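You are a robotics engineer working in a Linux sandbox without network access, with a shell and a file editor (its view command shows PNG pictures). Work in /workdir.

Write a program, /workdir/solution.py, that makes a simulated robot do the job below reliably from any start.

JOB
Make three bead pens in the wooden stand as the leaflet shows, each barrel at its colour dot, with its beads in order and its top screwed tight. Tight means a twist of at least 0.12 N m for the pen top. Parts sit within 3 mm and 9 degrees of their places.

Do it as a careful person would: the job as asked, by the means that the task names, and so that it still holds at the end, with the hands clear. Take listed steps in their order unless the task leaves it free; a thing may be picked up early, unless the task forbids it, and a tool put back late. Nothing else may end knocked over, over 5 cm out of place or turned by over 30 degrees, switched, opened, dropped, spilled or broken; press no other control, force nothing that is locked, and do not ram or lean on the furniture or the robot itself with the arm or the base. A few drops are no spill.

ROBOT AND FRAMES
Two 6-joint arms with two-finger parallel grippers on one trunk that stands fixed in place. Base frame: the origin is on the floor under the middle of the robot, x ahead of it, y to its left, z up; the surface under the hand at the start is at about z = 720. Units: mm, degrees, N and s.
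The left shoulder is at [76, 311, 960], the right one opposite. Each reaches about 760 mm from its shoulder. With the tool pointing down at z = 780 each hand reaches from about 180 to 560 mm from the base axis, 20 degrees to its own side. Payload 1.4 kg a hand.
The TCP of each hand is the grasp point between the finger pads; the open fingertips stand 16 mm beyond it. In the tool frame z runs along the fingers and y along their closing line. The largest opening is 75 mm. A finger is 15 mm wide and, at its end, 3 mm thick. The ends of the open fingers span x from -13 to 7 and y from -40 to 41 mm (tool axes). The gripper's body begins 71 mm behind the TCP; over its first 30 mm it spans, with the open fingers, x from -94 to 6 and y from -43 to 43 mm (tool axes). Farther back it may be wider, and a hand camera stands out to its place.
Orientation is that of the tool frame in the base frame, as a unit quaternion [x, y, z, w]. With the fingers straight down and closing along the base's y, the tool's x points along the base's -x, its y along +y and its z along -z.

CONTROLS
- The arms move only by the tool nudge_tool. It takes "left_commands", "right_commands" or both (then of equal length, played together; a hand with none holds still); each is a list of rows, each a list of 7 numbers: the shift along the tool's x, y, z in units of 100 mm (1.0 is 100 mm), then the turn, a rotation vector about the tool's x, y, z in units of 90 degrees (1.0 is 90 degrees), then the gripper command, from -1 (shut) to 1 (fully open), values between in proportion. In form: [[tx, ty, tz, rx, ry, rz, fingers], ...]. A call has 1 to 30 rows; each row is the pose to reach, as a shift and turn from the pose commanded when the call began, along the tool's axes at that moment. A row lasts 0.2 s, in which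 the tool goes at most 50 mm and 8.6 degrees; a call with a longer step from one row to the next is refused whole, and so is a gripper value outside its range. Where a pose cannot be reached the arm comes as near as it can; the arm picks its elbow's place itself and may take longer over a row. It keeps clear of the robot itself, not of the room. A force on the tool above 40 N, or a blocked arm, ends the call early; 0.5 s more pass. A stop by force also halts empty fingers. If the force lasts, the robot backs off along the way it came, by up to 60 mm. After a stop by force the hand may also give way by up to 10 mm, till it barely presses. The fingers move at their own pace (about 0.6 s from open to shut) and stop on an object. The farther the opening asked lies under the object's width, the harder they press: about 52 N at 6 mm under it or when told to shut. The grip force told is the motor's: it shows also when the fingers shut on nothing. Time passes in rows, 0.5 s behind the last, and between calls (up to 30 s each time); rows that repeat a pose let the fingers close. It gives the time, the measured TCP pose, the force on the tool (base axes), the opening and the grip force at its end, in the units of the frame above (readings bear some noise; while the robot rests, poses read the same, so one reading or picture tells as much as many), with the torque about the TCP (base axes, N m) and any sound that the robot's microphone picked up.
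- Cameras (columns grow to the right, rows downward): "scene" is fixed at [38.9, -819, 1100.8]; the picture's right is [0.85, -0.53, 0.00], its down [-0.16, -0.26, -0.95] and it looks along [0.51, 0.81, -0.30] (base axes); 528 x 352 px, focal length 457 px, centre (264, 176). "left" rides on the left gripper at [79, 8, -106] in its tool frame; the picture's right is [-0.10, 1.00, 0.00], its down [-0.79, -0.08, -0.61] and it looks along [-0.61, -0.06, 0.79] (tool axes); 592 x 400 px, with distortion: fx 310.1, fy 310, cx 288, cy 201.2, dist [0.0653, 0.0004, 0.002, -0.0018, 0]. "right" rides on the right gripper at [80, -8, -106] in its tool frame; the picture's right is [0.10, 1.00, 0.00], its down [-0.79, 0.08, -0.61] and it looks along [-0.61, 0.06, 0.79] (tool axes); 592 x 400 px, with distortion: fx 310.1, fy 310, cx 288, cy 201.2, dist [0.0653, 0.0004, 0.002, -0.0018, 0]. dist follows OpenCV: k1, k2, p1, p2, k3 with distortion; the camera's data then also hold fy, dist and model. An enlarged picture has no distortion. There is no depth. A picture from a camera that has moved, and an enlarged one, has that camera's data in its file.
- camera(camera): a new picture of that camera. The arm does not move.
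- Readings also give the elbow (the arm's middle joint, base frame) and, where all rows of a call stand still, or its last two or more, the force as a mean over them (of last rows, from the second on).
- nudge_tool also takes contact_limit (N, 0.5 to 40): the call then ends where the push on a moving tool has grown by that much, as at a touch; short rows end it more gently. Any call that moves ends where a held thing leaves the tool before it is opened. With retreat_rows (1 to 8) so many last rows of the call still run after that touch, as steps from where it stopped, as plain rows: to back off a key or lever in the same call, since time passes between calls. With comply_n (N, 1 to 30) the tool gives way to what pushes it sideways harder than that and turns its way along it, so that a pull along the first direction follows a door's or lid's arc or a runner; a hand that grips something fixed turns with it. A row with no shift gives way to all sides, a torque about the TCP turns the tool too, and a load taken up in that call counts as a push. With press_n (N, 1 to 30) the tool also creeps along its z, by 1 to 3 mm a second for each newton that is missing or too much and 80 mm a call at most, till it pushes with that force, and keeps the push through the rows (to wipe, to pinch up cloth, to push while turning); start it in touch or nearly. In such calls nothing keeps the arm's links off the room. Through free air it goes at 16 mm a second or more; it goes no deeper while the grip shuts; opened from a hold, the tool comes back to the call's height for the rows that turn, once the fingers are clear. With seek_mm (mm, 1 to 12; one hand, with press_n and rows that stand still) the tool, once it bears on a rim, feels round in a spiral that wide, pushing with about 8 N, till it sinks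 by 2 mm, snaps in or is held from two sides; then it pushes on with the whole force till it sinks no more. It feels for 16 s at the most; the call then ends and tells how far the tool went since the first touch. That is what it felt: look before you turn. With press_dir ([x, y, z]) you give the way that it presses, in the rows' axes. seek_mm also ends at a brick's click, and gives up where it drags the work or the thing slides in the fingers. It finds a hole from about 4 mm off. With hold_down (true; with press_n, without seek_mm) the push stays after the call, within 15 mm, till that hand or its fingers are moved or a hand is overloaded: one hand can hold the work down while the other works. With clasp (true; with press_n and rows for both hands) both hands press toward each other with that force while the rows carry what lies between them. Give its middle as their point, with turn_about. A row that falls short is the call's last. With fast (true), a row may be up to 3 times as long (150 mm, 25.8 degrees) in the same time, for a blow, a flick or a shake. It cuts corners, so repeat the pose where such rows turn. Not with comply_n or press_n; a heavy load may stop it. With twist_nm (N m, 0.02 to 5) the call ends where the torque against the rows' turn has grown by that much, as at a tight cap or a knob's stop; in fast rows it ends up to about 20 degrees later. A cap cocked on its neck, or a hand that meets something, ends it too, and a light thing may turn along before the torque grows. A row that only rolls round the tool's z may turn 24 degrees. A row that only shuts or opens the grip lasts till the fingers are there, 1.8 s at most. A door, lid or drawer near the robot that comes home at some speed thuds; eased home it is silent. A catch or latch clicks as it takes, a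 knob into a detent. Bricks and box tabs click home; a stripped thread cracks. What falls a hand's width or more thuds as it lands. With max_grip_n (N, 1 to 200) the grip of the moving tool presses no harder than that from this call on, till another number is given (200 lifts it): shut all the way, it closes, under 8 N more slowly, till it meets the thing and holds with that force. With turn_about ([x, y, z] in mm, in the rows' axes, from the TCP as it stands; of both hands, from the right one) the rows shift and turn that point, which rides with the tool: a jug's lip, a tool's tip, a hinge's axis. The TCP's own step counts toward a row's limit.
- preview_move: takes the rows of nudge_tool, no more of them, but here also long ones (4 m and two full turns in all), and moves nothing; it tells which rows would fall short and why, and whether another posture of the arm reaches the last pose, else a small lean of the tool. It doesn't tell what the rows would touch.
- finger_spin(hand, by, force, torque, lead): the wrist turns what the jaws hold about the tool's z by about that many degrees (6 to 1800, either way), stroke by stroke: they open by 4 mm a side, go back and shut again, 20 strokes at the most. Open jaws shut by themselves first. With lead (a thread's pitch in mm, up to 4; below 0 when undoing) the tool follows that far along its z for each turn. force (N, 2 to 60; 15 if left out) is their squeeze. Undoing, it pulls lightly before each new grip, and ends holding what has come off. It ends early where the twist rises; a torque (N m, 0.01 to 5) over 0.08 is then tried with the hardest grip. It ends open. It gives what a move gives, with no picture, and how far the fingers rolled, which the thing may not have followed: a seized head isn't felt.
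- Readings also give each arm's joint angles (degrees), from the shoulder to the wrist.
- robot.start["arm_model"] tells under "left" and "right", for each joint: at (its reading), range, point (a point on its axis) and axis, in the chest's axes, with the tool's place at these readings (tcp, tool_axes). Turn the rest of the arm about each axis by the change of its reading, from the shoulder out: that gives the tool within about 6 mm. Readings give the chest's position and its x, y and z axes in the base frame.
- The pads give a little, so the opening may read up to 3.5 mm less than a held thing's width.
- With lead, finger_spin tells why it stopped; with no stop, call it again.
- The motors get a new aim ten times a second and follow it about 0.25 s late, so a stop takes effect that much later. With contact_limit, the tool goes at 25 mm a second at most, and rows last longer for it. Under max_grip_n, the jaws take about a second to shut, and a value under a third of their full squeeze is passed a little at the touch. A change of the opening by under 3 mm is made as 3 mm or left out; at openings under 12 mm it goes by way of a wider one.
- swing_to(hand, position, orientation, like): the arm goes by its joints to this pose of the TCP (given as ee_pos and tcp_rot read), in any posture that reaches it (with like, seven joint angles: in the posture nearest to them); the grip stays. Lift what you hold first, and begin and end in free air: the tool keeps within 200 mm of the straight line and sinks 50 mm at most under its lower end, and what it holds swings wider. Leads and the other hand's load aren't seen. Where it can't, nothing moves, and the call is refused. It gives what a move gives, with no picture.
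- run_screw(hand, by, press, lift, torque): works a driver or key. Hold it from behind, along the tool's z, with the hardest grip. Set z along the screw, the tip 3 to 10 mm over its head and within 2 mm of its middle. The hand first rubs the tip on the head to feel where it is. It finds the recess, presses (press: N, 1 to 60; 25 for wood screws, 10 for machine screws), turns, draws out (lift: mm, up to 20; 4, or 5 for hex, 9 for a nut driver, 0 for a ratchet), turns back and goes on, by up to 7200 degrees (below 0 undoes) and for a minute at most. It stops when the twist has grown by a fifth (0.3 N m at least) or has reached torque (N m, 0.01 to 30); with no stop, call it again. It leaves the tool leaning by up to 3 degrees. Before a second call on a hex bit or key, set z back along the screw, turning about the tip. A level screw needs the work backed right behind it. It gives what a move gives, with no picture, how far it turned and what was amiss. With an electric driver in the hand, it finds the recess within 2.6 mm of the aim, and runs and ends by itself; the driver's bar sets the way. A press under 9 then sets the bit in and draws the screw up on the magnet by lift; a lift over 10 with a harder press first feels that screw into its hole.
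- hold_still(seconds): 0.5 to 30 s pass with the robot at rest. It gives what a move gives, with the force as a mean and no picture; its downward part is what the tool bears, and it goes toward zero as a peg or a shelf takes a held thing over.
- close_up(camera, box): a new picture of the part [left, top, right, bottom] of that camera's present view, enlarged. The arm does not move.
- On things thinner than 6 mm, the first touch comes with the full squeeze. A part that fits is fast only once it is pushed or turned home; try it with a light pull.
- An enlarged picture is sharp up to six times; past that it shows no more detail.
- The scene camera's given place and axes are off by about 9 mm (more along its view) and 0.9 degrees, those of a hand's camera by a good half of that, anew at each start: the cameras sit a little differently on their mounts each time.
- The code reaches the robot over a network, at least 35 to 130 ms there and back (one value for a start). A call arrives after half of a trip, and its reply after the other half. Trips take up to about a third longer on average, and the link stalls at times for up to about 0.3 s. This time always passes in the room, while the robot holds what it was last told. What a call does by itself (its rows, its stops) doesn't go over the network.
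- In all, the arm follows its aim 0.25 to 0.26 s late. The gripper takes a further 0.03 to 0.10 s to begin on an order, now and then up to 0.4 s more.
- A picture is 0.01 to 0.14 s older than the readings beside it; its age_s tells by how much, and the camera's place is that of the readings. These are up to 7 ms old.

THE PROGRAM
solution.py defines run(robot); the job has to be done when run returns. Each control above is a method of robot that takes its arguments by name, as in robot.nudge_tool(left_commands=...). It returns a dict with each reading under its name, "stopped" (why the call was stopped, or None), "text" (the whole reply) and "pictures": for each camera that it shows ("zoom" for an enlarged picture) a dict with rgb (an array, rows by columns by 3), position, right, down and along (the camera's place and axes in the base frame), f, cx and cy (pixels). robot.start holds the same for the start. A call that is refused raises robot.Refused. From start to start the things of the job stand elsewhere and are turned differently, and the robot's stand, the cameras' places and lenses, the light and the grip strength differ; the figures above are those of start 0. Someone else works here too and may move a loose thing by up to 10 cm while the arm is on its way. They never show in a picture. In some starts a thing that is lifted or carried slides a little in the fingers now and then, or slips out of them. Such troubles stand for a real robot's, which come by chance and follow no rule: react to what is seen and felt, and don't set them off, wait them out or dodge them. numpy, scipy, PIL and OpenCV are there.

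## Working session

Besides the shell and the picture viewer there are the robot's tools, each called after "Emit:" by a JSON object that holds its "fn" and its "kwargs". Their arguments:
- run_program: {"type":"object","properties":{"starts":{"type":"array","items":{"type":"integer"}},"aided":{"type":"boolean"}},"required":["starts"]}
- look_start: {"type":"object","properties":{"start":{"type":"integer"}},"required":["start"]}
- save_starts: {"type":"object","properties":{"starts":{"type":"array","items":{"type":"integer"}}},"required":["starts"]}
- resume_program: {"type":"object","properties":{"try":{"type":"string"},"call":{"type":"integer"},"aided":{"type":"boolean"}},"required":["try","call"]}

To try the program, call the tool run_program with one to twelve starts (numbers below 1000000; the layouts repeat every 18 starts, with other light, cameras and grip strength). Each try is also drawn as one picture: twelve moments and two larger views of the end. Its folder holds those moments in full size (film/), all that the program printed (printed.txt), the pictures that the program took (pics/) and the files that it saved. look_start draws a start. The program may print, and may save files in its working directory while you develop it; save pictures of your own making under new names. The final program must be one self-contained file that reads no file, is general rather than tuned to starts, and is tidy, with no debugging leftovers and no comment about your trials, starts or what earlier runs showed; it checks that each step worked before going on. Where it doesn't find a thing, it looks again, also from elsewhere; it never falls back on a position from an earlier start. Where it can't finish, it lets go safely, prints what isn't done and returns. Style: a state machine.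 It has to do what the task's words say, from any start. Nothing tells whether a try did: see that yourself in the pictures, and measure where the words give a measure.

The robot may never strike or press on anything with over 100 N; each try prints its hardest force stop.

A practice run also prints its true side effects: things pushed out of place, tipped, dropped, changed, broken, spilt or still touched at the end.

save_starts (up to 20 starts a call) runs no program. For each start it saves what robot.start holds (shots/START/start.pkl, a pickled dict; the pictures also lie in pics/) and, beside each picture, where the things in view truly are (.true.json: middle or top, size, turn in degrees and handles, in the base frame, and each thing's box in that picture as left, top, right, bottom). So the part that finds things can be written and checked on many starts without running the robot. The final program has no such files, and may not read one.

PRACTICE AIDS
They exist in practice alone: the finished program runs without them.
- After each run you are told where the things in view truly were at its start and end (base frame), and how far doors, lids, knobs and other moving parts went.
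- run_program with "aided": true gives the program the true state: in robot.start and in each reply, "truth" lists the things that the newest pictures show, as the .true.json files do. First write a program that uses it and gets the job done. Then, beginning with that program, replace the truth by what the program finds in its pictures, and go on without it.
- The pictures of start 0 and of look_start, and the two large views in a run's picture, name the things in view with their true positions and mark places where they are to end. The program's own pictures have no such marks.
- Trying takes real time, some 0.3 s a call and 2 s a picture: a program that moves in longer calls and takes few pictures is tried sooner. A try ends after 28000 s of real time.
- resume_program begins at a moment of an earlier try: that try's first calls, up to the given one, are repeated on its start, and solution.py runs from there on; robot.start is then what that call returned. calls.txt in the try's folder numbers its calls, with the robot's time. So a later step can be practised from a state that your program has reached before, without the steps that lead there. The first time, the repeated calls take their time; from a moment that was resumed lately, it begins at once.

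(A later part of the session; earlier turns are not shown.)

```bash
cd /workdir; cat src/30_find.py src/40_calibrate.py
```

```text
# ---------------------------------------------------------------- finding things in a view

@dataclass
class Seen:
    """A thing in a view: anchor is the point of it that shows at pixel."""
    kind: str
    view: View
    pixel: np.ndarray
    anchor: np.ndarray
    score: float
    axis: np.ndarray = None


def mat_colour(views):
    pixels = np.vstack([view.rgb[::4, ::4].reshape(-1, 3) for view in views]).astype(float)
    plain = (pixels.min(1) > 0.72 * pixels.max(1)) & (pixels.max(1) > 70)
    return np.median(pixels[plain], 0)


def colour_gap(colours, reference):
    """How unlike two colours are, with little weight on their brightness."""
    gap = np.log(colours + 0.15) - np.log(np.asarray(reference) + 0.15)
    shade = gap.mean(-1, keepdims=True)
    return np.linalg.norm(gap - 0.72 * shade, axis=-1)


def likeness(colours, reference, full=0.7):
    """1 where a colour has the reference's hue and the share full of its depth, 0 for greys and other hues."""
    tint, wanted = (np.log(c + 0.15) - np.log(c + 0.15).mean(-1, keepdims=True)
                    for c in (colours, np.float32(reference)))
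    share = tint @ wanted / (wanted @ wanted)
    stray = np.linalg.norm(tint - share[..., None] * wanted, axis=-1) / np.linalg.norm(wanted)
    return np.clip((share - 0.8 * stray) / full, 0, 1)


def barrel_likeness(colours, kind):
    """The likeness to a barrel, whose gloss may pale it to almost the colour of the light."""
    return likeness(colours / LIGHT, KINDS[kind][1] / LIGHT, 0.4)


def dark_spots(view, z, radius, least):
    """Places on a level where a dark disc of this radius has a brighter ring all round it."""
    plan = Plan(view, z, 4 / radius)
    light = np.log(cv2.GaussianBlur(plan.image.max(-1), (0, 0), 1.5) + 0.06)
    ring = np.zeros((15, 15), np.uint8)
    cv2.circle(ring, (7, 7), 7, 1)
    return plan.peaks(cv2.erode(light, ring) - light, least, 2 * radius, 1.8 * radius)


def lumps(view):
    """Places on the mat where something small and compact shows."""
    plan = Plan(view, MAT_Z + 7, 1.5)
    down, across = np.gradient(cv2.GaussianBlur(plan.image, (0, 0), 0.8), axis=(0, 1))
    xx, xy, yy = (cv2.GaussianBlur((a * b).mean(-1), (0, 0), 7) for a, b in
                  ((across, across), (across, down), (down, down)))
    return plan.peaks(np.sqrt(np.abs((xx + yy) / 2 - np.hypot((xx - yy) / 2, xy))), 0.008, 8, 6)


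def hole_in(patch, mouth, radius, reach):
    """Where a dark upright hole near mouth shows in the patch, and how much darker than its rim it is."""
    def ring(size):
        return patch.flat(mouth + circle(size * radius, count=20))

    light = patch.blurred(radius / 8).max(-1)
    inner, outer = (patch.shifted(np.sqrt(light), ring(size), reach).mean(0) for size in (0.75, 1.3))
    shift, _ = patch.summit(outer - inner)
    dark, bright = (patch.sample(ring(size) + shift, light) + 0.06 for size in (0.5, 1.7))
    return patch.flat(mouth) + shift, np.log(np.quantile(bright, 0.1) / np.median(dark))


def fit_outline(patch, centre, shape, reach, axis=UP):
    """The shift, the score and the facing at which a part's outline fits best."""
    facings = np.arange(0, 60, 10) if shape is FACETED and abs(axis[2]) > 0.9 else [heading(axis)]
    return max((patch.match(*rim(patch.flat(centre + shape.hull(facing) @ frame(axis).T)), reach) + (facing,)
                for facing in facings), key=lambda fit: fit[1])


def fit_pair(patch, hulls, reach):
    """The shift and the score at which the common outline of two things fits best."""
    rims = [np.array(rim(patch.flat(hull))) for hull in hulls]
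    bare = [own[:, beyond(other, own[0]) > 0] for own, other in zip(rims, rims[::-1])]
    return patch.match(*np.hstack(bare), reach)


def body_colour(patch, place, radius):
    return np.median(patch.sample(place + np.vstack([circle(k * radius)[:, :2] for k in (0.4, 0.6, 0.8)])), 0)


def upright_bead(view, mouth):
    """The bead whose hole shows near mouth, or None."""
    patch = Patch(view, mouth, (20, 22))
    place, depth = hole_in(patch, mouth, BORE, 1.5)
    if depth < 0.5:
        return None
    pixel, best = patch.pixel(place), None
    colour = body_colour(patch, place + patch.flat(mouth - 5 * UP), 6.5)
    for kind, (shape, reference) in KINDS.items():
        gap = colour_gap(colour, reference)
        if gap < 0.45 and shape is not CAP:
            anchor = view.on_level(pixel, MAT_Z + shape.height / 2 + shape.mouth)
            score = fit_outline(patch, anchor - shape.mouth * UP, shape, 0.75)[1] - 0.35 * gap
            if best is None or score > best.score:
                best = Seen(kind, view, pixel, anchor, score, UP)
    return best if best and best.score > 0.3 and view.shows(best.anchor - 4 * UP, 6) else None


def upright_beads(view):
    beads = (upright_bead(view, mouth) for mouth in dark_spots(view, MAT_Z + 12, BORE, 0.25)[:25])
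    return [bead for bead in beads if bead]


def part_near(view, kind, centre, reach):
    """A part of this kind that lies any way up, by its outline and its colour; or None."""
    shape, reference = KINDS[kind]
    patch = Patch(view, centre, (14 + reach, 15 + reach))
    if shape in (ROUND, FACETED):
        shift, score = patch.match(*rim(circle(7.8)[:, :2]), reach)
    else:
        shift, score, _ = fit_outline(patch, centre, shape, reach)
    if score < 0.25 or colour_gap(body_colour(patch, shift, 0.4 * shape.width), reference) > 0.4:
        return None
    if shape is CAP:
        light = patch.sample(shift + np.vstack([circle(r)[:, :2] for r in (1.5, 3, 4.5)])).mean(-1)
        if light.std() < 0.12 * light.mean():
            return None
        fits = [fit_outline(patch, centre, CAP, reach, lying)[:2] for lying in level(np.arange(0, 180, 15))]
        shift, score = max(fits + [(shift, score)], key=lambda fit: fit[1])
    if score < 0.33 or not view.shows(patch.room(shift), 8):
        return None
    return Seen(kind, view, patch.pixel(shift), view.on_level(patch.pixel(shift), centre[2]), score)


def is_grey(kind):
    return np.ptp(KINDS[kind][1]) < 0.2


def likely_places(view, kind):
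    """Where a view shows a blob of a kind's colour or, for the grey kinds, any lump."""
    if is_grey(kind):
        return lumps(view)
    plan = Plan(view, MAT_Z + 7, 1.0)
    like = likeness(plan.image, KINDS[kind][1])
    return plan.peaks(cv2.GaussianBlur(like, (0, 0), 3) - cv2.GaussianBlur(like, (0, 0), 12), 0.25, 8, 6)


def resting_axis(sightings, shape):
    """The axis of a part in close views, toward its upper or closed end, and how well its outline then fits."""
    slopes = {ROUND: (35, 46, 57, 68, 79, 90), FACETED: (51, 90)}.get(shape, (90,))
    axes = [UP, -UP] + [turn(UP, yaw) @ turn((0, 1, 0), slope) @ UP for slope in slopes for yaw in range(0, 360, 10)]
    outlines, holes = np.zeros((2, len(axes)))
    for seen in sightings:
        patch = Patch(seen.view, seen.anchor, detail=6.0)
        light = patch.blurred(0.25).max(-1) + 0.06
        for k, axis in enumerate(axes):
            shift, score, _ = fit_outline(patch, seen.anchor, shape, 1.5, axis)
            outlines[k] += score / len(sightings)
            for end in (-1,) if shape is CAP else (-1, 1):
                rings = (seen.anchor + circle(size * BORE, end * shape.mouth) @ frame(axis).T for size in (0.5, 1.6))
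                inner, outer = (patch.sample(patch.flat(ring) + shift, light) for ring in rings)
                hole = np.clip(np.log(np.quantile(outer, 0.2) / np.median(inner)), 0, 0.8) - 0.2
                holes[k] += hole * np.clip(-3 * end * axis @ patch.along - 0.5, 0, 1) / len(sightings)
    best = np.argmax(outlines + holes / (1 if shape is ROUND else 3))
    dbg('  axis', np.round(axes[best], 2).tolist(), outlines[best], holes[best], outlines[:2])
    return axes[best] if shape is CAP or axes[best][2] > -0.5 else UP, outlines[best]


def likest(colour, kinds, most):
    """The kind that has this colour, or None."""
    gap, kind = min((colour_gap(colour, KINDS[kind][1]), kind) for kind in kinds)
    return kind if gap < most else None


def sockets(view):
    """The holes of the stand, each named after the colour of its dot."""
    found = []
    for mouth in dark_spots(view, STAND_TOP_Z - 1, SOCKET_RADIUS, 0.6)[:8]:
        patch = Patch(view, mouth, (30, 45))
        place, depth = hole_in(patch, mouth, SOCKET_RADIUS, 2.5)
        wood = patch.sample(place + patch.flat(mouth + circle(13.0)))
        if depth < 0.7 or np.quantile(colour_gap(wood, (1.0, 0.72, 0.42)), 0.8) > 0.3:
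            continue
        pixel = patch.pixel(place)
        anchor = view.on_level(pixel, STAND_TOP_Z - 1)
        dot = anchor + DOT_FROM_SOCKET + np.linspace(-14, 14, 15)[:, None] * UP
        colours = patch.sample(patch.flat(dot))
        colour = np.median(colours[np.argsort(colours[:, 2] / colours.sum(1))[-5:]], 0)
        kind = likest(colour * 0.9 / colour.max(), LEAFLET, 0.5)
        if kind and view.shows(dot[7], 5):
            found.append(Seen(kind + " socket", view, pixel, anchor, depth))
    return found


def barrel_near(view, kind, end, reach, axis=-UP, leans=(0,)):
    """The end of a barrel's coloured part, which runs from there along axis; or None."""
    patch = Patch(view, end, (36 + reach, 36 + reach) if len(leans) > 1 else (12 + reach, 34 + reach))
    like, best = barrel_likeness(patch.blurred(0.2), kind), (0.25, None, None)
    for lean in leans:
        way = turn(patch.along, lean) @ axis
        side = unit(np.cross(patch.along, way))
        arc = np.radians(np.linspace(-55, 55, 10))[:, None]
        outward = np.vstack([np.repeat([side, -side], 12, 0), np.sin(arc) * side + np.cos(arc) * np.cross(side, way)
                             * -np.sign(np.cross(side, way) @ patch.along)])
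        lengths = np.r_[np.tile(np.linspace(2, 32, 12), 2), np.zeros(10)]
        places = patch.flat(end + BARREL_RADIUS * outward + lengths[:, None] * way)
        normals = unit(patch.flat(end + np.vstack([outward[:24], np.tile(-way, (10, 1))])))
        inner, outer = (patch.shifted(like, places + k * normals, reach) for k in (-0.9, 0.9))
        shift, step = patch.summit((inner - outer).mean(0))
        body = patch.sample(patch.flat(end + np.arange(8, 32, 3)[:, None] * way) + shift, like)
        if step > best[0] and np.median(body) > 0.5:
            best = step, patch.pixel(shift), way
    step, pixel, way = best
    if way is None or not view.shows(end, 8):
        return None
    return Seen(kind + " barrel", view, pixel, view.on_level(pixel, end[2]), step, way)


def barrels_near(view, neck):
    """The upright barrels that have their necks level with this one and within 150 mm of it."""
    plan = Plan(view, neck[2], 1.0, neck[:2] + [[-150], [150]])
    levels = [view.warp(plan.corner - down * UP, *np.eye(3)[:2], plan.image.shape[1::-1])
              for down in (-12, 6, 14, 22, 30, 38)]
    found = []
    for kind in LEAFLET:
        like = [barrel_likeness(image, kind) for image in levels]
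        score = cv2.GaussianBlur(np.min(like[1:], 0) - like[0], (0, 0), 1.5)
        barrels = [barrel_near(view, kind, point, 8) for point in plan.peaks(score, 0.3, 20, 8)[:3]]
        found += sorted(filter(None, barrels), key=lambda seen: seen.score)[-1:]
    return found


def fingertip(view, side, width):
    """One fingertip against a light ground; its anchor is in the tool's frame."""
    detail = 6
    tip = FINGERTIP * [1, side, 1] + [0, side * width / 2, 0]
    p, rot = view.arm.true_pose(view.q)
    corner, outward, back = p + rot @ (tip + [0, -20 * side, 26]), side * rot[:, 1] / detail, -rot[:, 2] / detail
    light = view.warp(corner, outward, back, (40 * detail, 52 * detail)).max(-1)
    ground = cv2.dilate(cv2.GaussianBlur(light, (0, 0), 2), np.ones((15, 15)))
    dark = np.clip((0.85 - light / np.maximum(ground, 0.5)) / 0.55, 0, 1)
    _, labels = cv2.connectedComponents(np.uint8(dark > 0.5))
    dark *= cv2.dilate(np.uint8(np.isin(labels, labels[-1]) & (labels > 0)), np.ones((7, 7)))
    y, z = np.meshgrid(np.arange(-30, 31) / detail, np.arange(-24, 31) / detail)
    wedge = np.clip(0.5 + 2.5 * np.minimum.reduce([z, 1.4 + 0.28 * z - y, 1.4 + 0.12 * z + y]), 0, 1)
    misfit = cv2.matchTemplate(dark, np.float32(wedge), cv2.TM_SQDIFF) / wedge.sum()
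    (column, row), score = summit(-misfit)
    if score < -0.25:
        return None
    return Seen("tip", view, view.project(corner + (column + 30) * outward + (row + 24) * back), tip, 1 + score)


def rod_near(view, tip, length, reach, end=True):
    """The tip of an upright rod of which so much is bare, or None. Without its end in view only sideways."""
    patch = Patch(view, tip, (6 + reach, length + 8), detail=7.0)
    drop, best = -patch.flat(tip - length * UP)[1], (0, None)
    for lean in np.arange(-0.06, 0.061, 0.02) if length > 12 else [0.0]:
        def sides(heights):
            places = np.array([(lean * h + side * ROD_RADIUS, h) for h in heights for side in (-1, 1)])
            return patch.edges(places, np.tile([1, 0], (len(places), 1)), reach, 0.08).reshape(len(heights), 2, -1)

        score = sides(np.linspace(-drop, -1.5, 12)).mean(0).prod(0) ** 0.5
        side = int(np.sqrt(len(score)))
        if end:
            dome = level(np.arange(30, 151, 20))[:, :2]
            cap = patch.edges(dome * [1.3, 1.5] - [0, 1.4], dome, reach, 0.08).mean(0).ravel()
            score = 0.7 * score + 0.3 * cap - 0.25 * sides(np.linspace(0.6, 2.4, 4)).mean((0, 1))
        else:
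            score = score - np.repeat(np.abs(np.arange(side) - side // 2), side)
        shift, score = patch.summit(score.reshape(side, side))
        best = max(best, (score, shift), key=lambda fit: fit[0])
    return Seen("rod", view, patch.pixel(best[1]), tip, best[0]) if best[0] > 0.45 else None


def finger_ends(width):
    """The corners of both fingers' last stretch, in the tool's frame."""
    return (FINGER_END + [0, width / 2, 0]) * np.array([[[1, 1, 1]], [[1, -1, 1]]])


def finger_likeness(patch, sure):
    """1 where a patch is as dark and as dull as a finger, which is known to show at the sure places."""
    image = patch.blurred(0.25)
    red, green, blue = np.moveaxis(image, -1, 0)
    hue, tint = (green - np.minimum(red, blue)) / (green + 0.1), np.ptp(image, axis=-1) / (image.max(-1) + 0.1)
    hue = hue - np.clip(np.median(patch.sample(sure, hue)), 0, 0.08)
    return np.clip([(0.09 - hue) / 0.07, (0.42 - tint) / 0.15, (0.75 - green) / 0.25], 0, 1).prod(0)


def fingers_near(patch, p, rot, width, part):
    """The shift at which a hand's fingers fit best round a part's outline, a score, and the nearer one's outline."""
    reach, near = 12, 1 if (patch.view.at - p) @ rot[:, 1] > 0 else -1
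    ends = p + finger_ends(width)[::near] @ rot.T
    rims = [np.array(rim(patch.flat(end), 120)) for end in ends]
    tips = [outline[:, np.linalg.norm(outline[0] - patch.flat(end[:4].mean(0)), axis=1) < 18]
            for outline, end in zip(rims, ends)]
    places, normals = np.hstack([tip[:, np.minimum(beyond(other, tip[0]), beyond(part, tip[0])) > 1]
                                 for tip, other in zip(tips, rims[::-1])])
    like = finger_likeness(patch, patch.flat(ends[0][4:].mean(0)) + circle(4)[:, :2])
    steps = [patch.shifted(like, places - k * normals, reach) - patch.shifted(like, places + k * normals, reach)
             for k in (0.5, 2.0)]
    shift, score = patch.summit(np.mean(steps, (0, 1)) + patch.edges(*tips[0], reach, 0.02).mean(0))
    return shift, score / 2, rims[0][0] + 0.6 * rims[0][1] + shift


def arc_near(patch, centre, shape, axis, cover, weight):
    """The shift and score of as much of a part's outline as is not covered; a 2 x 2 weight counts against shifts."""
    reach, fits, bare = 6, [], patch.outside(cover)
    steps = np.linspace(-reach, reach, 2 * int(reach * patch.detail) + 1)
    shifts = np.stack(np.meshgrid(steps, -steps), -1)
    unlikely = 0.1 * (shifts @ weight * shifts).sum(-1)
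    for facing in np.arange(0, 60, 10) if shape is FACETED else [0]:
        places, normals = rim(patch.flat(centre + shape.hull(facing) @ frame(axis).T))
        shows = patch.shifted(bare, places, reach)
        clear = ((patch.edges(places, normals, reach, 0.02) - 0.25) * shows).sum(0)
        fits.append(patch.summit(clear / np.sqrt(shows.sum(0) + 4) - unlikely))
    return max(fits, key=lambda fit: fit[1])

# ---------------------------------------------------------------- calibration

@dataclass(eq=False)
class Mark:
    """A point that stands still in the room, at a height known to within leeway."""
    at: np.ndarray
    leeway: float
    z: float = field(init=False)

    def __post_init__(self):
        self.at, self.z = np.array(self.at), self.at[2]


class Calibration:
    """Fits the errors of both arms and the places of marks to all that the cameras saw."""

    def __init__(self, arms):
        self.arms = arms
        self.sightings = []
        self.spans = []

    def add(self, seen, mark=None, noise=0.4):
        """Notes a sighting of a mark or, without one, of a point of the camera's own hand."""
        view = seen.view
        slope = (seen.pixel - view.centre) / view.f
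        self.sightings.append((view.arm, view.q, slope, mark, seen.anchor, noise))

    def solve(self, rounds=4):
        marks = list(dict.fromkeys(s[3] for s in self.sightings if s[3] is not None))
        count = len(Arm.USUAL_ERRORS)
        first = count * len(self.arms)
        prior = np.r_[np.tile(Arm.USUAL_ERRORS, len(self.arms)), np.ravel([(*m.at[:2], m.z) for m in marks])]
        spread = np.r_[np.tile(Arm.ERROR_SPREAD, len(self.arms)), np.ravel([(100, 100, m.leeway) for m in marks])]
        x = np.r_[np.ravel([arm.errors for arm in self.arms]), np.ravel([m.at for m in marks])]
        for _ in range(rounds):
            firmness = 1 / (spread ** 2 + (prior - x) ** 2 / 6)
            normal, pull = np.diag(firmness), (prior - x) * firmness
            self.misses = []
            for k, arm in enumerate(self.arms):
                own = [s for s in self.sightings if s[0] is arm]
                if own:
                    columns = np.array([first + 3 * marks.index(s[3]) if s[3] else -1 for s in own])
                    miss, jac = self.linearise(arm, own, x, slice(k * count, (k + 1) * count), columns)
                    weight = np.repeat(1 / (1 + (miss ** 2).sum(1) / 4), 2)
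                    normal += jac.T @ (jac * weight[:, None])
                    pull -= jac.T @ (miss.ravel() * weight)
                    self.misses.append(miss)
            for a, b, length in self.spans:
                i, j = (first + 3 * marks.index(mark) for mark in (a, b))
                between, row = x[j:j + 3] - x[i:i + 3], np.zeros(len(x))
                row[i:i + 3], row[j:j + 3] = -unit(between), unit(between)
                normal += np.outer(row, row) / 0.1 ** 2
                pull += row * (length - np.linalg.norm(between)) / 0.1 ** 2
            x = x + np.linalg.solve(normal, pull)
        for k, arm in enumerate(self.arms):
            arm.errors = x[k * count:(k + 1) * count]
        for mark, at in zip(marks, x[first:].reshape(-1, 3)):
            mark.at = at

    @staticmethod
    def linearise(arm, sightings, x, errors, columns):
        """The misses of one arm's sightings, in units of their noise, and how they change with x."""
        _, q, slopes, _, anchors, noise = (np.array(column) for column in zip(*sightings))
        fixed = columns >= 0
        spots = x[columns[:, None] + np.arange(3)]

        def misses(values, shift=0.0):
            p, rot = arm.true_pose(q, values)
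            at, axes = arm.camera_pose(q, values)
            points = np.where(fixed[:, None], spots + shift, p + np.einsum("nij,nj->ni", rot, anchors))
            local = np.einsum("ni,nij->nj", points - at, axes)
            return (local[:, :2] - slopes * local[:, 2:]) / (noise * np.sqrt(1 + (slopes ** 2).sum(1)))[:, None]

        miss = misses(x[errors])
        jac = np.zeros(miss.shape + x.shape)
        for k, step in enumerate(np.eye(len(x[errors])) * 1e-3):
            jac[:, :, errors.start + k] = (misses(x[errors] + step) - miss) * 1e3
        for k, step in enumerate(np.eye(3)):
            jac[fixed, :, columns[fixed] + k] = (misses(x[errors], step) - miss)[fixed]
        return miss, jac.reshape(-1, len(x))
```

```bash
cd /workdir; cat src/70_work.py
```

```text
# ---------------------------------------------------------------- the steps of the work

@dataclass
class Held:
    """A part in a hand, with its middle (a barrel: its foot) and its axis in the tool's frame."""
    arm: Arm
    part: Part
    grip: Grip
    centre: np.ndarray
    axis: np.ndarray
    width: float
    tries: int = 0

    def __post_init__(self):
        self.taken_at = self.centre

    @property
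    def shifted(self):
        return np.linalg.norm(self.centre - self.taken_at) > 3.5

    @property
    def bore(self):
        """Where the bore of a bead or top begins."""
        return self.centre - self.part.shape.height / 2 * self.axis

    @property
    def skin(self):
        """Points that span a bead or top and the ends of the fingers on it."""
        return np.vstack([self.centre + self.part.shape.hull() @ frame(self.axis).T, *finger_ends(self.width)])

    @property
    def load(self):
        """Balls (x, y, z, radius) that fill the part."""
        if not self.part.barrel:
            return [np.r_[self.centre, 9]]
        return [np.r_[self.centre + length * self.axis, 5] for length in range(5, 140, 10)]

    @property
    def lost(self):
        return self.arm.width < self.width - 4

    @property
    def upright_tilt(self):
        """The tool's tilt at which the part stands upright."""
        return np.degrees(np.arctan2(-self.axis[0], -self.axis[2]))

    def lowest(self, tilt):
        """The point under the part's middle that is level with whatever reaches lowest at a tilt."""
        up = attitude(0, tilt)[2]
        return self.centre + up * ((self.skin - self.centre) @ up).min()


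@dataclass
class Sight:
    """A rod's tip as the watching hand sees it, and by how much that hand sees the other off its readings."""
    tip: np.ndarray
    offset: np.ndarray
    known: bool = False

    @property
    def target(self):
        """The tip for the hand that holds the part."""
        return self.tip - self.offset


class Worker(Scout):
    """Takes parts and builds the pens."""

    def __init__(self, robot):
        super().__init__(robot)
        self.watcher = None

    # ---- taking a bead or a top

    def reach_for(self, part, grip):
        """Opens the hand over a part and looks at it from there."""
        grip.arm.opening = jaws_for(part.shape)
        self.travel(grip.arm, grip.p + 45 * UP, grip.yaw, grip.tilt)
        return grip.arm.look(3.5, at=part.centre)

    def straddle(self, part, grip):
        """Sets the open fingers down on both sides of a part; gives its middle in the tool's frame."""
        arm = grip.arm
        goal = pinch_poses(self.room, part, np.array([grip.yaw]), np.array([grip.tilt]))[0][0]
        wanted = grip.rot.T @ (part.centre - goal)
        corner = HEEL - [TIP_WIDTH * (grip.tilt < 0), 0, 0]
        landing = goal + grip.rot @ corner
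        plumb = self.room.off_mat(part.centre) > -8 or np.hypot(*(landing - arm.chain.base)[:2]) < UNDER_SHOULDER
        arm.go((goal + 20 * UP, grip.yaw, grip.tilt), pace=12)
        arm.hover(landing - 2.5 * UP, grip.rot, corner, 8, 1.2, plumb=plumb)
        landed = landing
        for attempt in range(4):
            arm.touch_down(corner, min(landing[2], landed[2]), plumb)
            landed = arm.locate(corner)
            centre = part.centre + np.clip(landed[2] - landing[2] - 0.8, -7, 3) * UP
            view = arm.look(4, at=centre)
            patch = Patch(view, centre, detail=6.0)
            shift, score, _ = fit_outline(patch, centre, part.shape, 5, part.axis)
            dbg('low', part.kind, score, shift, centre[2] - part.centre[2])
            if score < 0.35:
                break
            p, rot = arm.pose()
            point = rot.T @ (meeting(view.planes(patch.pixel(shift)), centre, (5, 5, 0.6)) - p)
            miss = rot @ (point - wanted) * [1, 1, 0]
            dbg('  miss', turn(UP, -grip.yaw) @ miss)
            ahead, leeway = miss @ level(grip.yaw), 0.25 * attempt
            if -2.5 - leeway < ahead < (1.5 if part.shape is FLAT else 2.5) + leeway and np.linalg.norm(miss) < 3.5:
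                return point * [1, 0, 1]
            arm.dip(-5, corner, plumb=plumb)
            arm.hover(landed + miss, grip.rot, corner, 3, 1.0, 1.5, plumb)
        arm.rise(45)
        raise Trouble("the %s part did not come between the fingers" % part.kind)

    def take(self, part, grip):
        arm = grip.arm
        centre = self.straddle(part, grip)
        arm.grip(0, max_grip_n=22)
        held = Held(arm, part, grip, centre, arm.pose()[1].T @ part.axis, arm.width)
        dbg('grip', arm.width, arm.squeeze)
        if abs(arm.width - part.shape.width + 1) > 3.5:
            self.room.empty_grips += [part.centre] * (arm.width < 3)
            self.let_go(arm, part.shape)
            raise Trouble("the fingers did not close on the %s part" % part.kind)
        self.held = held
        self.room.parts.remove(part)
        arm.shift(10 * UP, pace=4)
        arm.rise(35)
        self.check_hold()

    def check_hold(self):
        if self.held.lost:
            raise Trouble("the %s part slipped out" % self.held.part.kind)

    def let_go(self, arm, shape):
        arm.grip(jaws_for(shape))
        arm.shift(12 * UP, pace=5)
        arm.rise(35)

    def set_down(self, pen):
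        """Puts the held bead or top on a free spot of the mat; gives where its middle should be."""
        held, arm, shape = self.held, self.held.arm, self.held.part.shape
        self.park(self.room.other(arm))
        (spot, yaw), tilt = free_spot(self.room, held, pen), held.grip.last_tilt
        rot = attitude(yaw, tilt)
        lowest = held.lowest(tilt)
        dbg('set down', spot, yaw, tilt, rot @ held.axis, lowest - held.centre)
        self.travel(arm, spot + 40 * UP - rot @ lowest, yaw, tilt)
        self.check_hold()
        arm.go((spot + 12 * UP - rot @ lowest, yaw, tilt), pace=8)
        arm.touch_down(lowest, spot[2], plumb=True)
        centre = arm.locate(held.centre) * [1, 1, 0] + (spot[2] + shape.height / 2) * UP
        dbg('  down', arm.locate(lowest) - spot, arm.force, arm.width)
        self.held = None
        self.let_go(arm, shape)
        return centre

    # ---- barrels

    def take_barrel(self, barrel, grip):
        arm = grip.arm
        arm.opening = 32
        self.travel(arm, grip.p + 15 * UP - 40 * level(grip.yaw), grip.yaw, grip.tilt)
        view = arm.look(3, at=barrel.mark.at - 10 * UP)
        seen = barrel_near(view, barrel.kind, barrel.mark.at, 14)
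        if not seen:
            self.room.barrels.remove(barrel)
            raise Trouble("the %s barrel is not where it was" % barrel.kind)
        self.calibration.add(seen, barrel.mark, 0.3)
        self.calibration.solve(2)
        view.place()
        neck = meeting(view.planes(seen.pixel), barrel.mark.at)
        goal = neck - BARREL_GRIP * UP
        arm.go((goal, grip.yaw, grip.tilt), pace=8)
        arm.settle(goal, grip.rot, across=1.0, along=2.0)
        arm.grip(0, max_grip_n=200)
        dbg('barrel', barrel.kind, arm.side, grip.yaw, grip.tilt, arm.pose()[0] - goal, arm.width, arm.squeeze)
        if not 6 < arm.width < 11:
            arm.grip(32)
            arm.shift(15 * UP - 40 * level(grip.yaw))
            raise Trouble("the fingers did not close on the %s barrel" % barrel.kind)
        p, rot = arm.pose()
        foot = neck - (BARREL_LENGTH - COLLAR) * UP
        self.held = Held(arm, barrel, grip, rot.T @ (foot - p), rot.T @ UP, arm.width)
        self.room.barrels.remove(barrel)
        arm.shift(50 * UP, pace=6)
        self.check_hold()

    def measure_barrel(self, pen):
        """Finds where the held barrel is, as against its socket, and how it leans."""
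        held, arm, mouth = self.held, self.held.arm, pen.socket.at
        p, rot = arm.pose()
        axis = rot @ held.axis
        end = p + rot @ held.centre + NIB * axis
        views = arm.look(2, at=end + 10 * UP), self.room.other(arm).look(3, at=end - 8 * UP)
        own, side = seen = [barrel_near(view, pen.colour, end, 16, axis, np.arange(-20, 21.0)) for view in views]
        patch = Patch(views[1], mouth, (26, 26))
        place, depth = hole_in(patch, mouth, SOCKET_RADIUS, 12)
        dbg('  foot', place, depth, [s and round(s.score, 2) for s in seen])
        if not all(seen) or depth < 0.2:
            raise Trouble("the %s barrel is not to be seen over its socket" % pen.colour)
        end = meeting(views[0].planes(own.pixel)[:1] + moved(views[1].planes(side.pixel), mouth - patch.room(place)), end)
        axis = unit(meeting([(unit(np.cross(one.view.ray(one.pixel), one.axis)), 0 * UP) for one in seen], axis))
        dbg('  in hand', rot.T @ (end - NIB * axis - p) - held.centre, axis * 57, 'off', end - NIB * axis - mouth)
        held.centre, held.axis = rot.T @ (end - NIB * axis - p), rot.T @ axis
        return Seen("socket", views[1], patch.pixel(place), mouth, depth)

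    def seat(self, pen, swing):
        """Lets the held barrel down into its socket."""
        held, arm, mouth, yaw = self.held, self.held.arm, pen.socket.at, self.held.grip.last_yaw
        rot = attitude(yaw, held.upright_tilt)
        self.travel(arm, mouth + 25 * UP - rot @ held.centre, yaw, held.upright_tilt)
        self.check_hold()
        self.watch(arm, mouth + 20 * UP, yaw, pen, swing)
        for _ in range(3):
            for _ in range(2):
                socket = self.measure_barrel(pen)
                arm.hover(mouth, attitude(yaw, held.upright_tilt), held.centre, 6, 1.0)
                self.check_hold()
            sunk = arm.sink(arm.locate(held.centre)[2] - mouth[2] + 26, held.centre, patience=2)
            depth = mouth[2] - arm.locate(held.centre)[2]
            dbg(' sunk', sunk, depth, arm.force)
            self.check_hold()
            if depth > NIB + 2:
                break
            arm.dip(-depth - 16, held.centre)
        else:
            raise Trouble("the %s barrel does not go into its socket" % pen.colour)
        self.leave_barrel()
        self.calibration.add(socket, pen.socket, 0.4)
        self.calibration.solve(2)

    def put_back(self):
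        """Lets the held barrel down into the rack where it stood."""
        held, arm, yaw = self.held, self.held.arm, self.held.grip.yaw
        rot, mouth = attitude(yaw, held.upright_tilt), held.part.mark.at * [1, 1, 0] + RACK_TOP_Z * UP
        self.park(self.room.other(arm))
        self.travel(arm, mouth + 25 * UP - rot @ held.centre, yaw, held.upright_tilt)
        arm.hover(mouth, rot, held.centre, 6, 1.0)
        arm.sink(26, held.centre)
        self.leave_barrel()
        self.room.barrels.append(held.part)

    def leave_barrel(self):
        arm, self.held = self.held.arm, None
        arm.grip(16)
        arm.grip(30)
        arm.shift(-35 * level(arm.yaw))

    # ---- threading

    def watch(self, arm, target, yaw, pen, swing):
        """Brings the other hand's camera to look at a point of a pen, swung round from an arm's heading."""
        self.watcher = self.room.other(arm)
        if not self.face(self.watcher, target, yaw + swing * arm.sign, 48, 250, ignore=[pen], sway=(30, 18, 70)):
            raise Trouble("no place to watch the %s pen from" % pen.colour)

    def rod_planes(self, pen, view, tip, cover, reach):
        """The planes in which a view shows a rod's tip; the points of cover span what may hide it."""
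        drops = np.arange(0, 40, 0.5)
        clear = beyond(rim(view.project(cover)), view.project(tip - drops[:, None] * UP)) / view.scale(tip)
        covered = drops[clear < 1.5].max(initial=0)
        bare = pen.tip[2] - pen.filled(pen.layers)[2]
        planes = []
        if bare - covered < 10:
            centre = pen.filled(pen.layers - 1) + tip - pen.tip
            patch = Patch(view, centre, (24, 30), 5.0)
            shift, score = fit_pair(patch, [hull + tip - pen.tip for hull in pen.hulls(pen.layers - 1)], reach)
            dbg('  bead below', score, shift)
            if score > 0.42:
                tip, reach = tip + patch.room(shift) - centre, 2
                planes = view.planes(view.project(tip))
        if bare - covered > 3.5:
            seen = rod_near(view, tip - covered * UP, min(bare - covered - 1, 22), reach, end=not covered)
            dbg('  rod', view.arm.side, seen and seen.score, covered, seen and planes and np.array([n @ (view.at + view.ray(seen.pixel) * np.linalg.norm(tip - view.at) - a) for n, a in planes]))
            if seen:
                planes[:1 if covered else 2] = view.planes(seen.pixel)[:1 if covered else 2]
        return planes

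    def find_held(self, own, side):
        """Finds the held part by its own hand's picture and one from the side; gives the offset between them."""
        held, arm, shape = self.held, self.held.arm, self.held.part.shape
        p, rot = arm.pose()
        centre, axis = p + rot @ held.taken_at, rot @ held.axis
        patch = Patch(own, centre, detail=6.0)
        shift, score, _ = fit_outline(patch, centre, shape, 7, axis)
        centre = meeting(own.planes(patch.pixel(shift)), centre, (2, 2, 2))
        held.centre = rot.T @ (centre - p)
        if score < 0.42:
            raise Trouble("the %s part has turned in the fingers" % held.part.kind)
        patch = Patch(side, centre, (34, 34), 5.0)
        found, fingers, cover = fingers_near(patch, p, rot, arm.width, rim(patch.flat(centre + shape.hull())))
        if fingers < 0.4:
            raise Trouble("the %s hand is not to be seen from the side" % arm.side)
        ray = unit(centre - own.at)
        slide = DEPTH_DOUBT * patch.flat(centre + ray)
        weight = np.linalg.inv(np.outer(slide, slide) + 0.6 ** 2 * np.eye(2))
        shift, arc = arc_near(patch, patch.room(found), shape, axis, cover, weight)
        dbg('  held own %.2f fingers %.2f' % (score, fingers), found, 'arc %.2f' % arc, shift, 'depth %.1f' % (DEPTH_DOUBT * slide @ weight @ shift))
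        if arc > 0.9:
            centre, found = centre + DEPTH_DOUBT * (slide @ weight @ shift) * ray, found + shift
        held.centre = rot.T @ (centre - p)
        return patch.room(found) - patch.room(patch.flat(centre))

    def measure(self, pen, sight):
        """Finds the held part and the rod's tip in both hands' pictures; gives the way from the tip to the bore."""
        held, arm = self.held, self.held.arm
        middle = (arm.locate(held.centre) + sight.target - 6 * UP) / 2
        own, side = arm.look(3.2, at=middle), self.watcher.look(3.8, at=middle + sight.offset + 3 * UP)
        sight.offset = self.find_held(own, side)
        p, rot = arm.pose()
        cover, reach = p + held.skin @ rot.T, 4 if sight.known else 11
        across = self.rod_planes(pen, side, sight.tip, cover + sight.offset + (not sight.known) * 10 * UP, reach)
        if across:
            sight.tip = meeting(across, sight.tip)
        along = moved(self.rod_planes(pen, own, sight.target, cover, reach), sight.offset)
        if along:
            sight.tip = meeting(across + along[:1], sight.tip)
        dbg('  measure', sight.offset, 'hold', held.centre - held.taken_at, 'tip', sight.tip - pen.tip, 'rel', arm.locate(held.bore) - sight.target, 'res', np.array([normal @ (sight.tip - at) for normal, at in along[1:]]))
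        RES[:] = [normal @ (sight.tip - at) for normal, at in along[1:]]
        agreed = all(abs(normal @ (sight.tip - at)) < 3 for normal, at in along)
        if not sight.known and not (across and along and agreed):
            raise Trouble("the rod of the %s pen is not to be seen" % pen.colour)
        sight.known = True
        return arm.locate(held.bore) - sight.target

    def line_up(self, pen, rot, sight):
        """Brings the held part's bore over a rod's tip."""
        held, arm = self.held, self.held.arm
        for attempt in range(6):
            out = self.measure(pen, sight)
            miss = np.linalg.norm(out + (out[2] + 0.5) * arm.arc(held.bore, arm.q))
            if 1.0 < out[2] < 8 and miss < 0.5 + 0.2 * attempt:
                return
            ok = arm.hover(sight.target - 0.5 * UP, rot, held.bore, 5.5, 0.45, 1.5)
            dbg('  hover', ok, 'was %.1f' % miss)
            self.check_hold()
        raise Trouble("the %s part does not come over the rod of the %s pen" % (held.part.kind, pen.colour))

    def thread(self, pen, swing):
        """Puts the held bead or top on a pen's rod, and lets go once the rod is seen to be in it."""
        held, arm, shape, tilt = self.held, self.held.arm, self.held.part.shape, self.held.upright_tilt
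        depth, enough = (5.5, 2.8) if shape is CAP else (11.0, 6.0)
        yaw = threading_yaws(self.room, arm, pen, [tilt])[tilt][0]
        rot, sight = attitude(yaw, tilt), Sight(pen.tip, np.zeros(3))
        self.travel(arm, pen.tip + 30 * UP - rot @ held.bore, yaw, tilt)
        self.check_hold()
        arm.hover(pen.tip, rot, held.bore, 13, 3.0, 3.0)
        self.watch(arm, pen.tip, yaw, pen, swing)
        self.line_up(pen, rot, sight)
        ok = arm.sink(arm.locate(held.bore)[2] - sight.target[2] + depth, held.bore, patience=2)
        dbg(' sunk', ok, arm.force)
        self.check_hold()
        out = self.measure(pen, sight)
        if np.hypot(*out[:2]) > 3.0 or out[2] > -enough:
            raise Trouble("the %s part does not go on the %s pen" % (held.part.kind, pen.colour))
        arm.grip(jaws_for(shape) + 2)
        self.held = None
        arm.shift(30 * UP - 15 * level(yaw))

    @staticmethod
    def shows_layer(view, pen, layer):
        """Whether a view shows the part of a layer in its place; the barrel is layer -1."""
        if layer < 0:
            return barrel_near(view, pen.colour, pen.neck, 11) is not None
        shape, colour = KINDS[LEAFLET[pen.colour][layer]]
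        patch = Patch(view, pen.middle(layer), (24, 36), 5.0)
        place, _ = fit_pair(patch, pen.hulls(layer), 11)
        shift, score, _ = fit_outline(patch, patch.room(place), shape, 1.5)
        gap = colour_gap(body_colour(patch, place + shift, 0.4 * shape.width), colour)
        dbg('check', LEAFLET[pen.colour][layer], score, place, 'gap', gap)
        return score > 0.38 and gap < 0.45

    def has_layer(self, pen, layer, watcher=None):
        """Looks for the part of a layer on its pen: with a camera that is watching, and then from elsewhere."""
        middle = pen.filled(max(layer, 0))
        if watcher and self.shows_layer(watcher.look(3.5, at=middle), pen, layer):
            return True
        for swing, arm in itertools.product((-40, 10), self.arms):
            self.park(self.room.other(arm))
            if self.face(arm, middle, self.azimuth(arm, middle) + swing * arm.sign, 45, 220, ignore=[pen]):
                if self.shows_layer(arm.look(3.5, at=middle), pen, layer):
                    return True
        return False

    # ---- screwing

    def hold_barrel(self, pen, stance, deeper):
        """Grips a pen's barrel between the stand and its first bead."""
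        arm, rot = stance.holder, attitude(stance.yaw, HOLD_TILT)
        arm.opening = 30
        self.travel(arm, *standoff(pen, stance.yaw))
        view = arm.look(3, at=pen.neck - 10 * UP)
        neck = barrel_near(view, pen.colour, pen.neck, 14)
        if not neck:
            raise Trouble("the %s barrel is not to be seen" % pen.colour)
        shift = meeting(view.planes(neck.pixel), pen.neck, (4, 4, 4)) - pen.neck
        waist = pen.waist + np.r_[shift[:2], np.clip(shift[2], -6, 0)] + deeper * level(stance.yaw)
        arm.go((waist + 4 * UP - rot @ HOLD_POINT, stance.yaw, HOLD_TILT), pace=5)
        ok = arm.settle(waist, rot, HOLD_POINT, across=0.8, along=1.2)
        arm.grip(0, max_grip_n=200)
        dbg('holder', 'waist', waist - pen.waist, ok, arm.locate(HOLD_POINT) - waist, arm.width, arm.squeeze, arm.force)
        if not 7.5 < arm.width < 10.5:
            raise Trouble("the fingers did not close on the %s barrel" % pen.colour)

    def find_top(self, pen, stance):
        """Where the top's middle is, as seen from the ends and the middle of the turning hand's stroke."""
        arm, planes, above = stance.turner, [], pen.crown + 22 * UP
        arm.opening = TURN_OPENING
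        start = above - attitude(stance.last, stance.tilt) @ stance.point
        self.travel(arm, start, stance.last, stance.tilt, hands_gap=0)
        arm.wary = True
        for yaw in (stance.last, stance.first, (stance.first + stance.last) / 2):
            arm.pivot(above, stance.point, yaw, stance.tilt)
            view = arm.look(3.5, at=pen.crown)
            patch = Patch(view, pen.crown, (24, 24), 5.0)
            shift, score, _ = fit_outline(patch, pen.crown, CAP, 11)
            dbg('  top', score, shift)
            if score > 0.48:
                planes += view.planes(patch.pixel(shift))
        if len(planes) < 4:
            raise Trouble("the top of the %s pen is not to be seen" % pen.colour)
        centre = meeting(planes, pen.crown, (4, 4, 2))
        dbg('  centre', centre - pen.crown, [round(n @ (centre - at), 1) for n, at in planes])
        return centre

    def stroke(self, stance, centre, bias, opening):
        """Turns the open hand back round a top, and then on at this opening; gives the turn and its last twist."""
        arm = stance.turner
        stance.first = arm.pivot(centre + bias, stance.point, stance.first, stance.tilt, opening=TURN_OPENING)
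        bias += 0.5 * np.clip(centre - arm.locate(stance.point), -3, 3)
        arm.settle(centre, attitude(stance.first, stance.tilt), stance.point, across=2.0, along=1.6, tries=6)
        if stance.first - stance.last < 18 or np.linalg.norm(centre - arm.locate(stance.point)) > 5:
            raise Trouble("the %s hand has no room to turn" % arm.side)
        start = arm.yaw
        was = arm.locate(stance.point) - centre
        stance.last = arm.pivot(centre, stance.point, stance.last, stance.tilt, opening=opening, max_grip_n=200)
        dbg('stroke', was, arm.locate(stance.point) - centre, '%.0f M %.2f w %.1f' % (wrap(start - arm.yaw), arm.twist(centre), arm.width), arm.force, stance.first, stance.last, [l[:80] for l in arm.reply['text'].split('\n') if not l.startswith(('left','right','chest','time'))])
        result = wrap(start - arm.yaw), arm.twist(centre)
        STATE(arm)
        return result

    def tighten(self, pen, stance):
        """Turns a top stroke by stroke, until it has time and again taken more than the twist asked for."""
        arm, bias, limit = stance.turner, np.zeros(3), max(MOST_TURN, pen.turned + 400)
        centre = self.find_top(pen, stance)
        arm.hover(centre, attitude(arm.yaw, stance.tilt), stance.point, 0, 1.5, 2.0)
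        idle = np.mean([self.stroke(stance, centre, bias, TURN_OPENING)[1] for _ in range(3)])
        while pen.excess < EXCESS:
            if pen.turned > limit:
                raise Trouble("the top of the %s pen does not get tight" % pen.colour)
            if pen.excess > 0:
                stance.first = min(stance.first, stance.last + SHORT_STROKE)
            turned, twist = self.stroke(stance, centre, bias, 0)
            if abs(arm.width - CAP.width + 1) > 2:
                raise Trouble("the fingers did not stay on the top of the %s pen" % pen.colour)
            pen.turned += max(turned, 10)
            pen.excess = max(pen.excess + np.clip(twist - idle - TIGHT, -0.03, 0.05), 0)
            if pen.excess == 0:
                centre = centre - THREAD_PITCH * turned / 360 * UP
        pen.tight = True

    def leave_pen(self, stance):
        """Takes both hands off a pen."""
        turner, holder = stance.turner, stance.holder
        if turner.wary:
            turner.grip(TURN_OPENING)
            turner.shift(40 * UP)
            turner.wary = False
        holder.grip(24)
        holder.shift(6 * UP - 24 * level(holder.yaw), pace=6)
        for arm in (turner, holder):
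            self.park(arm)
```

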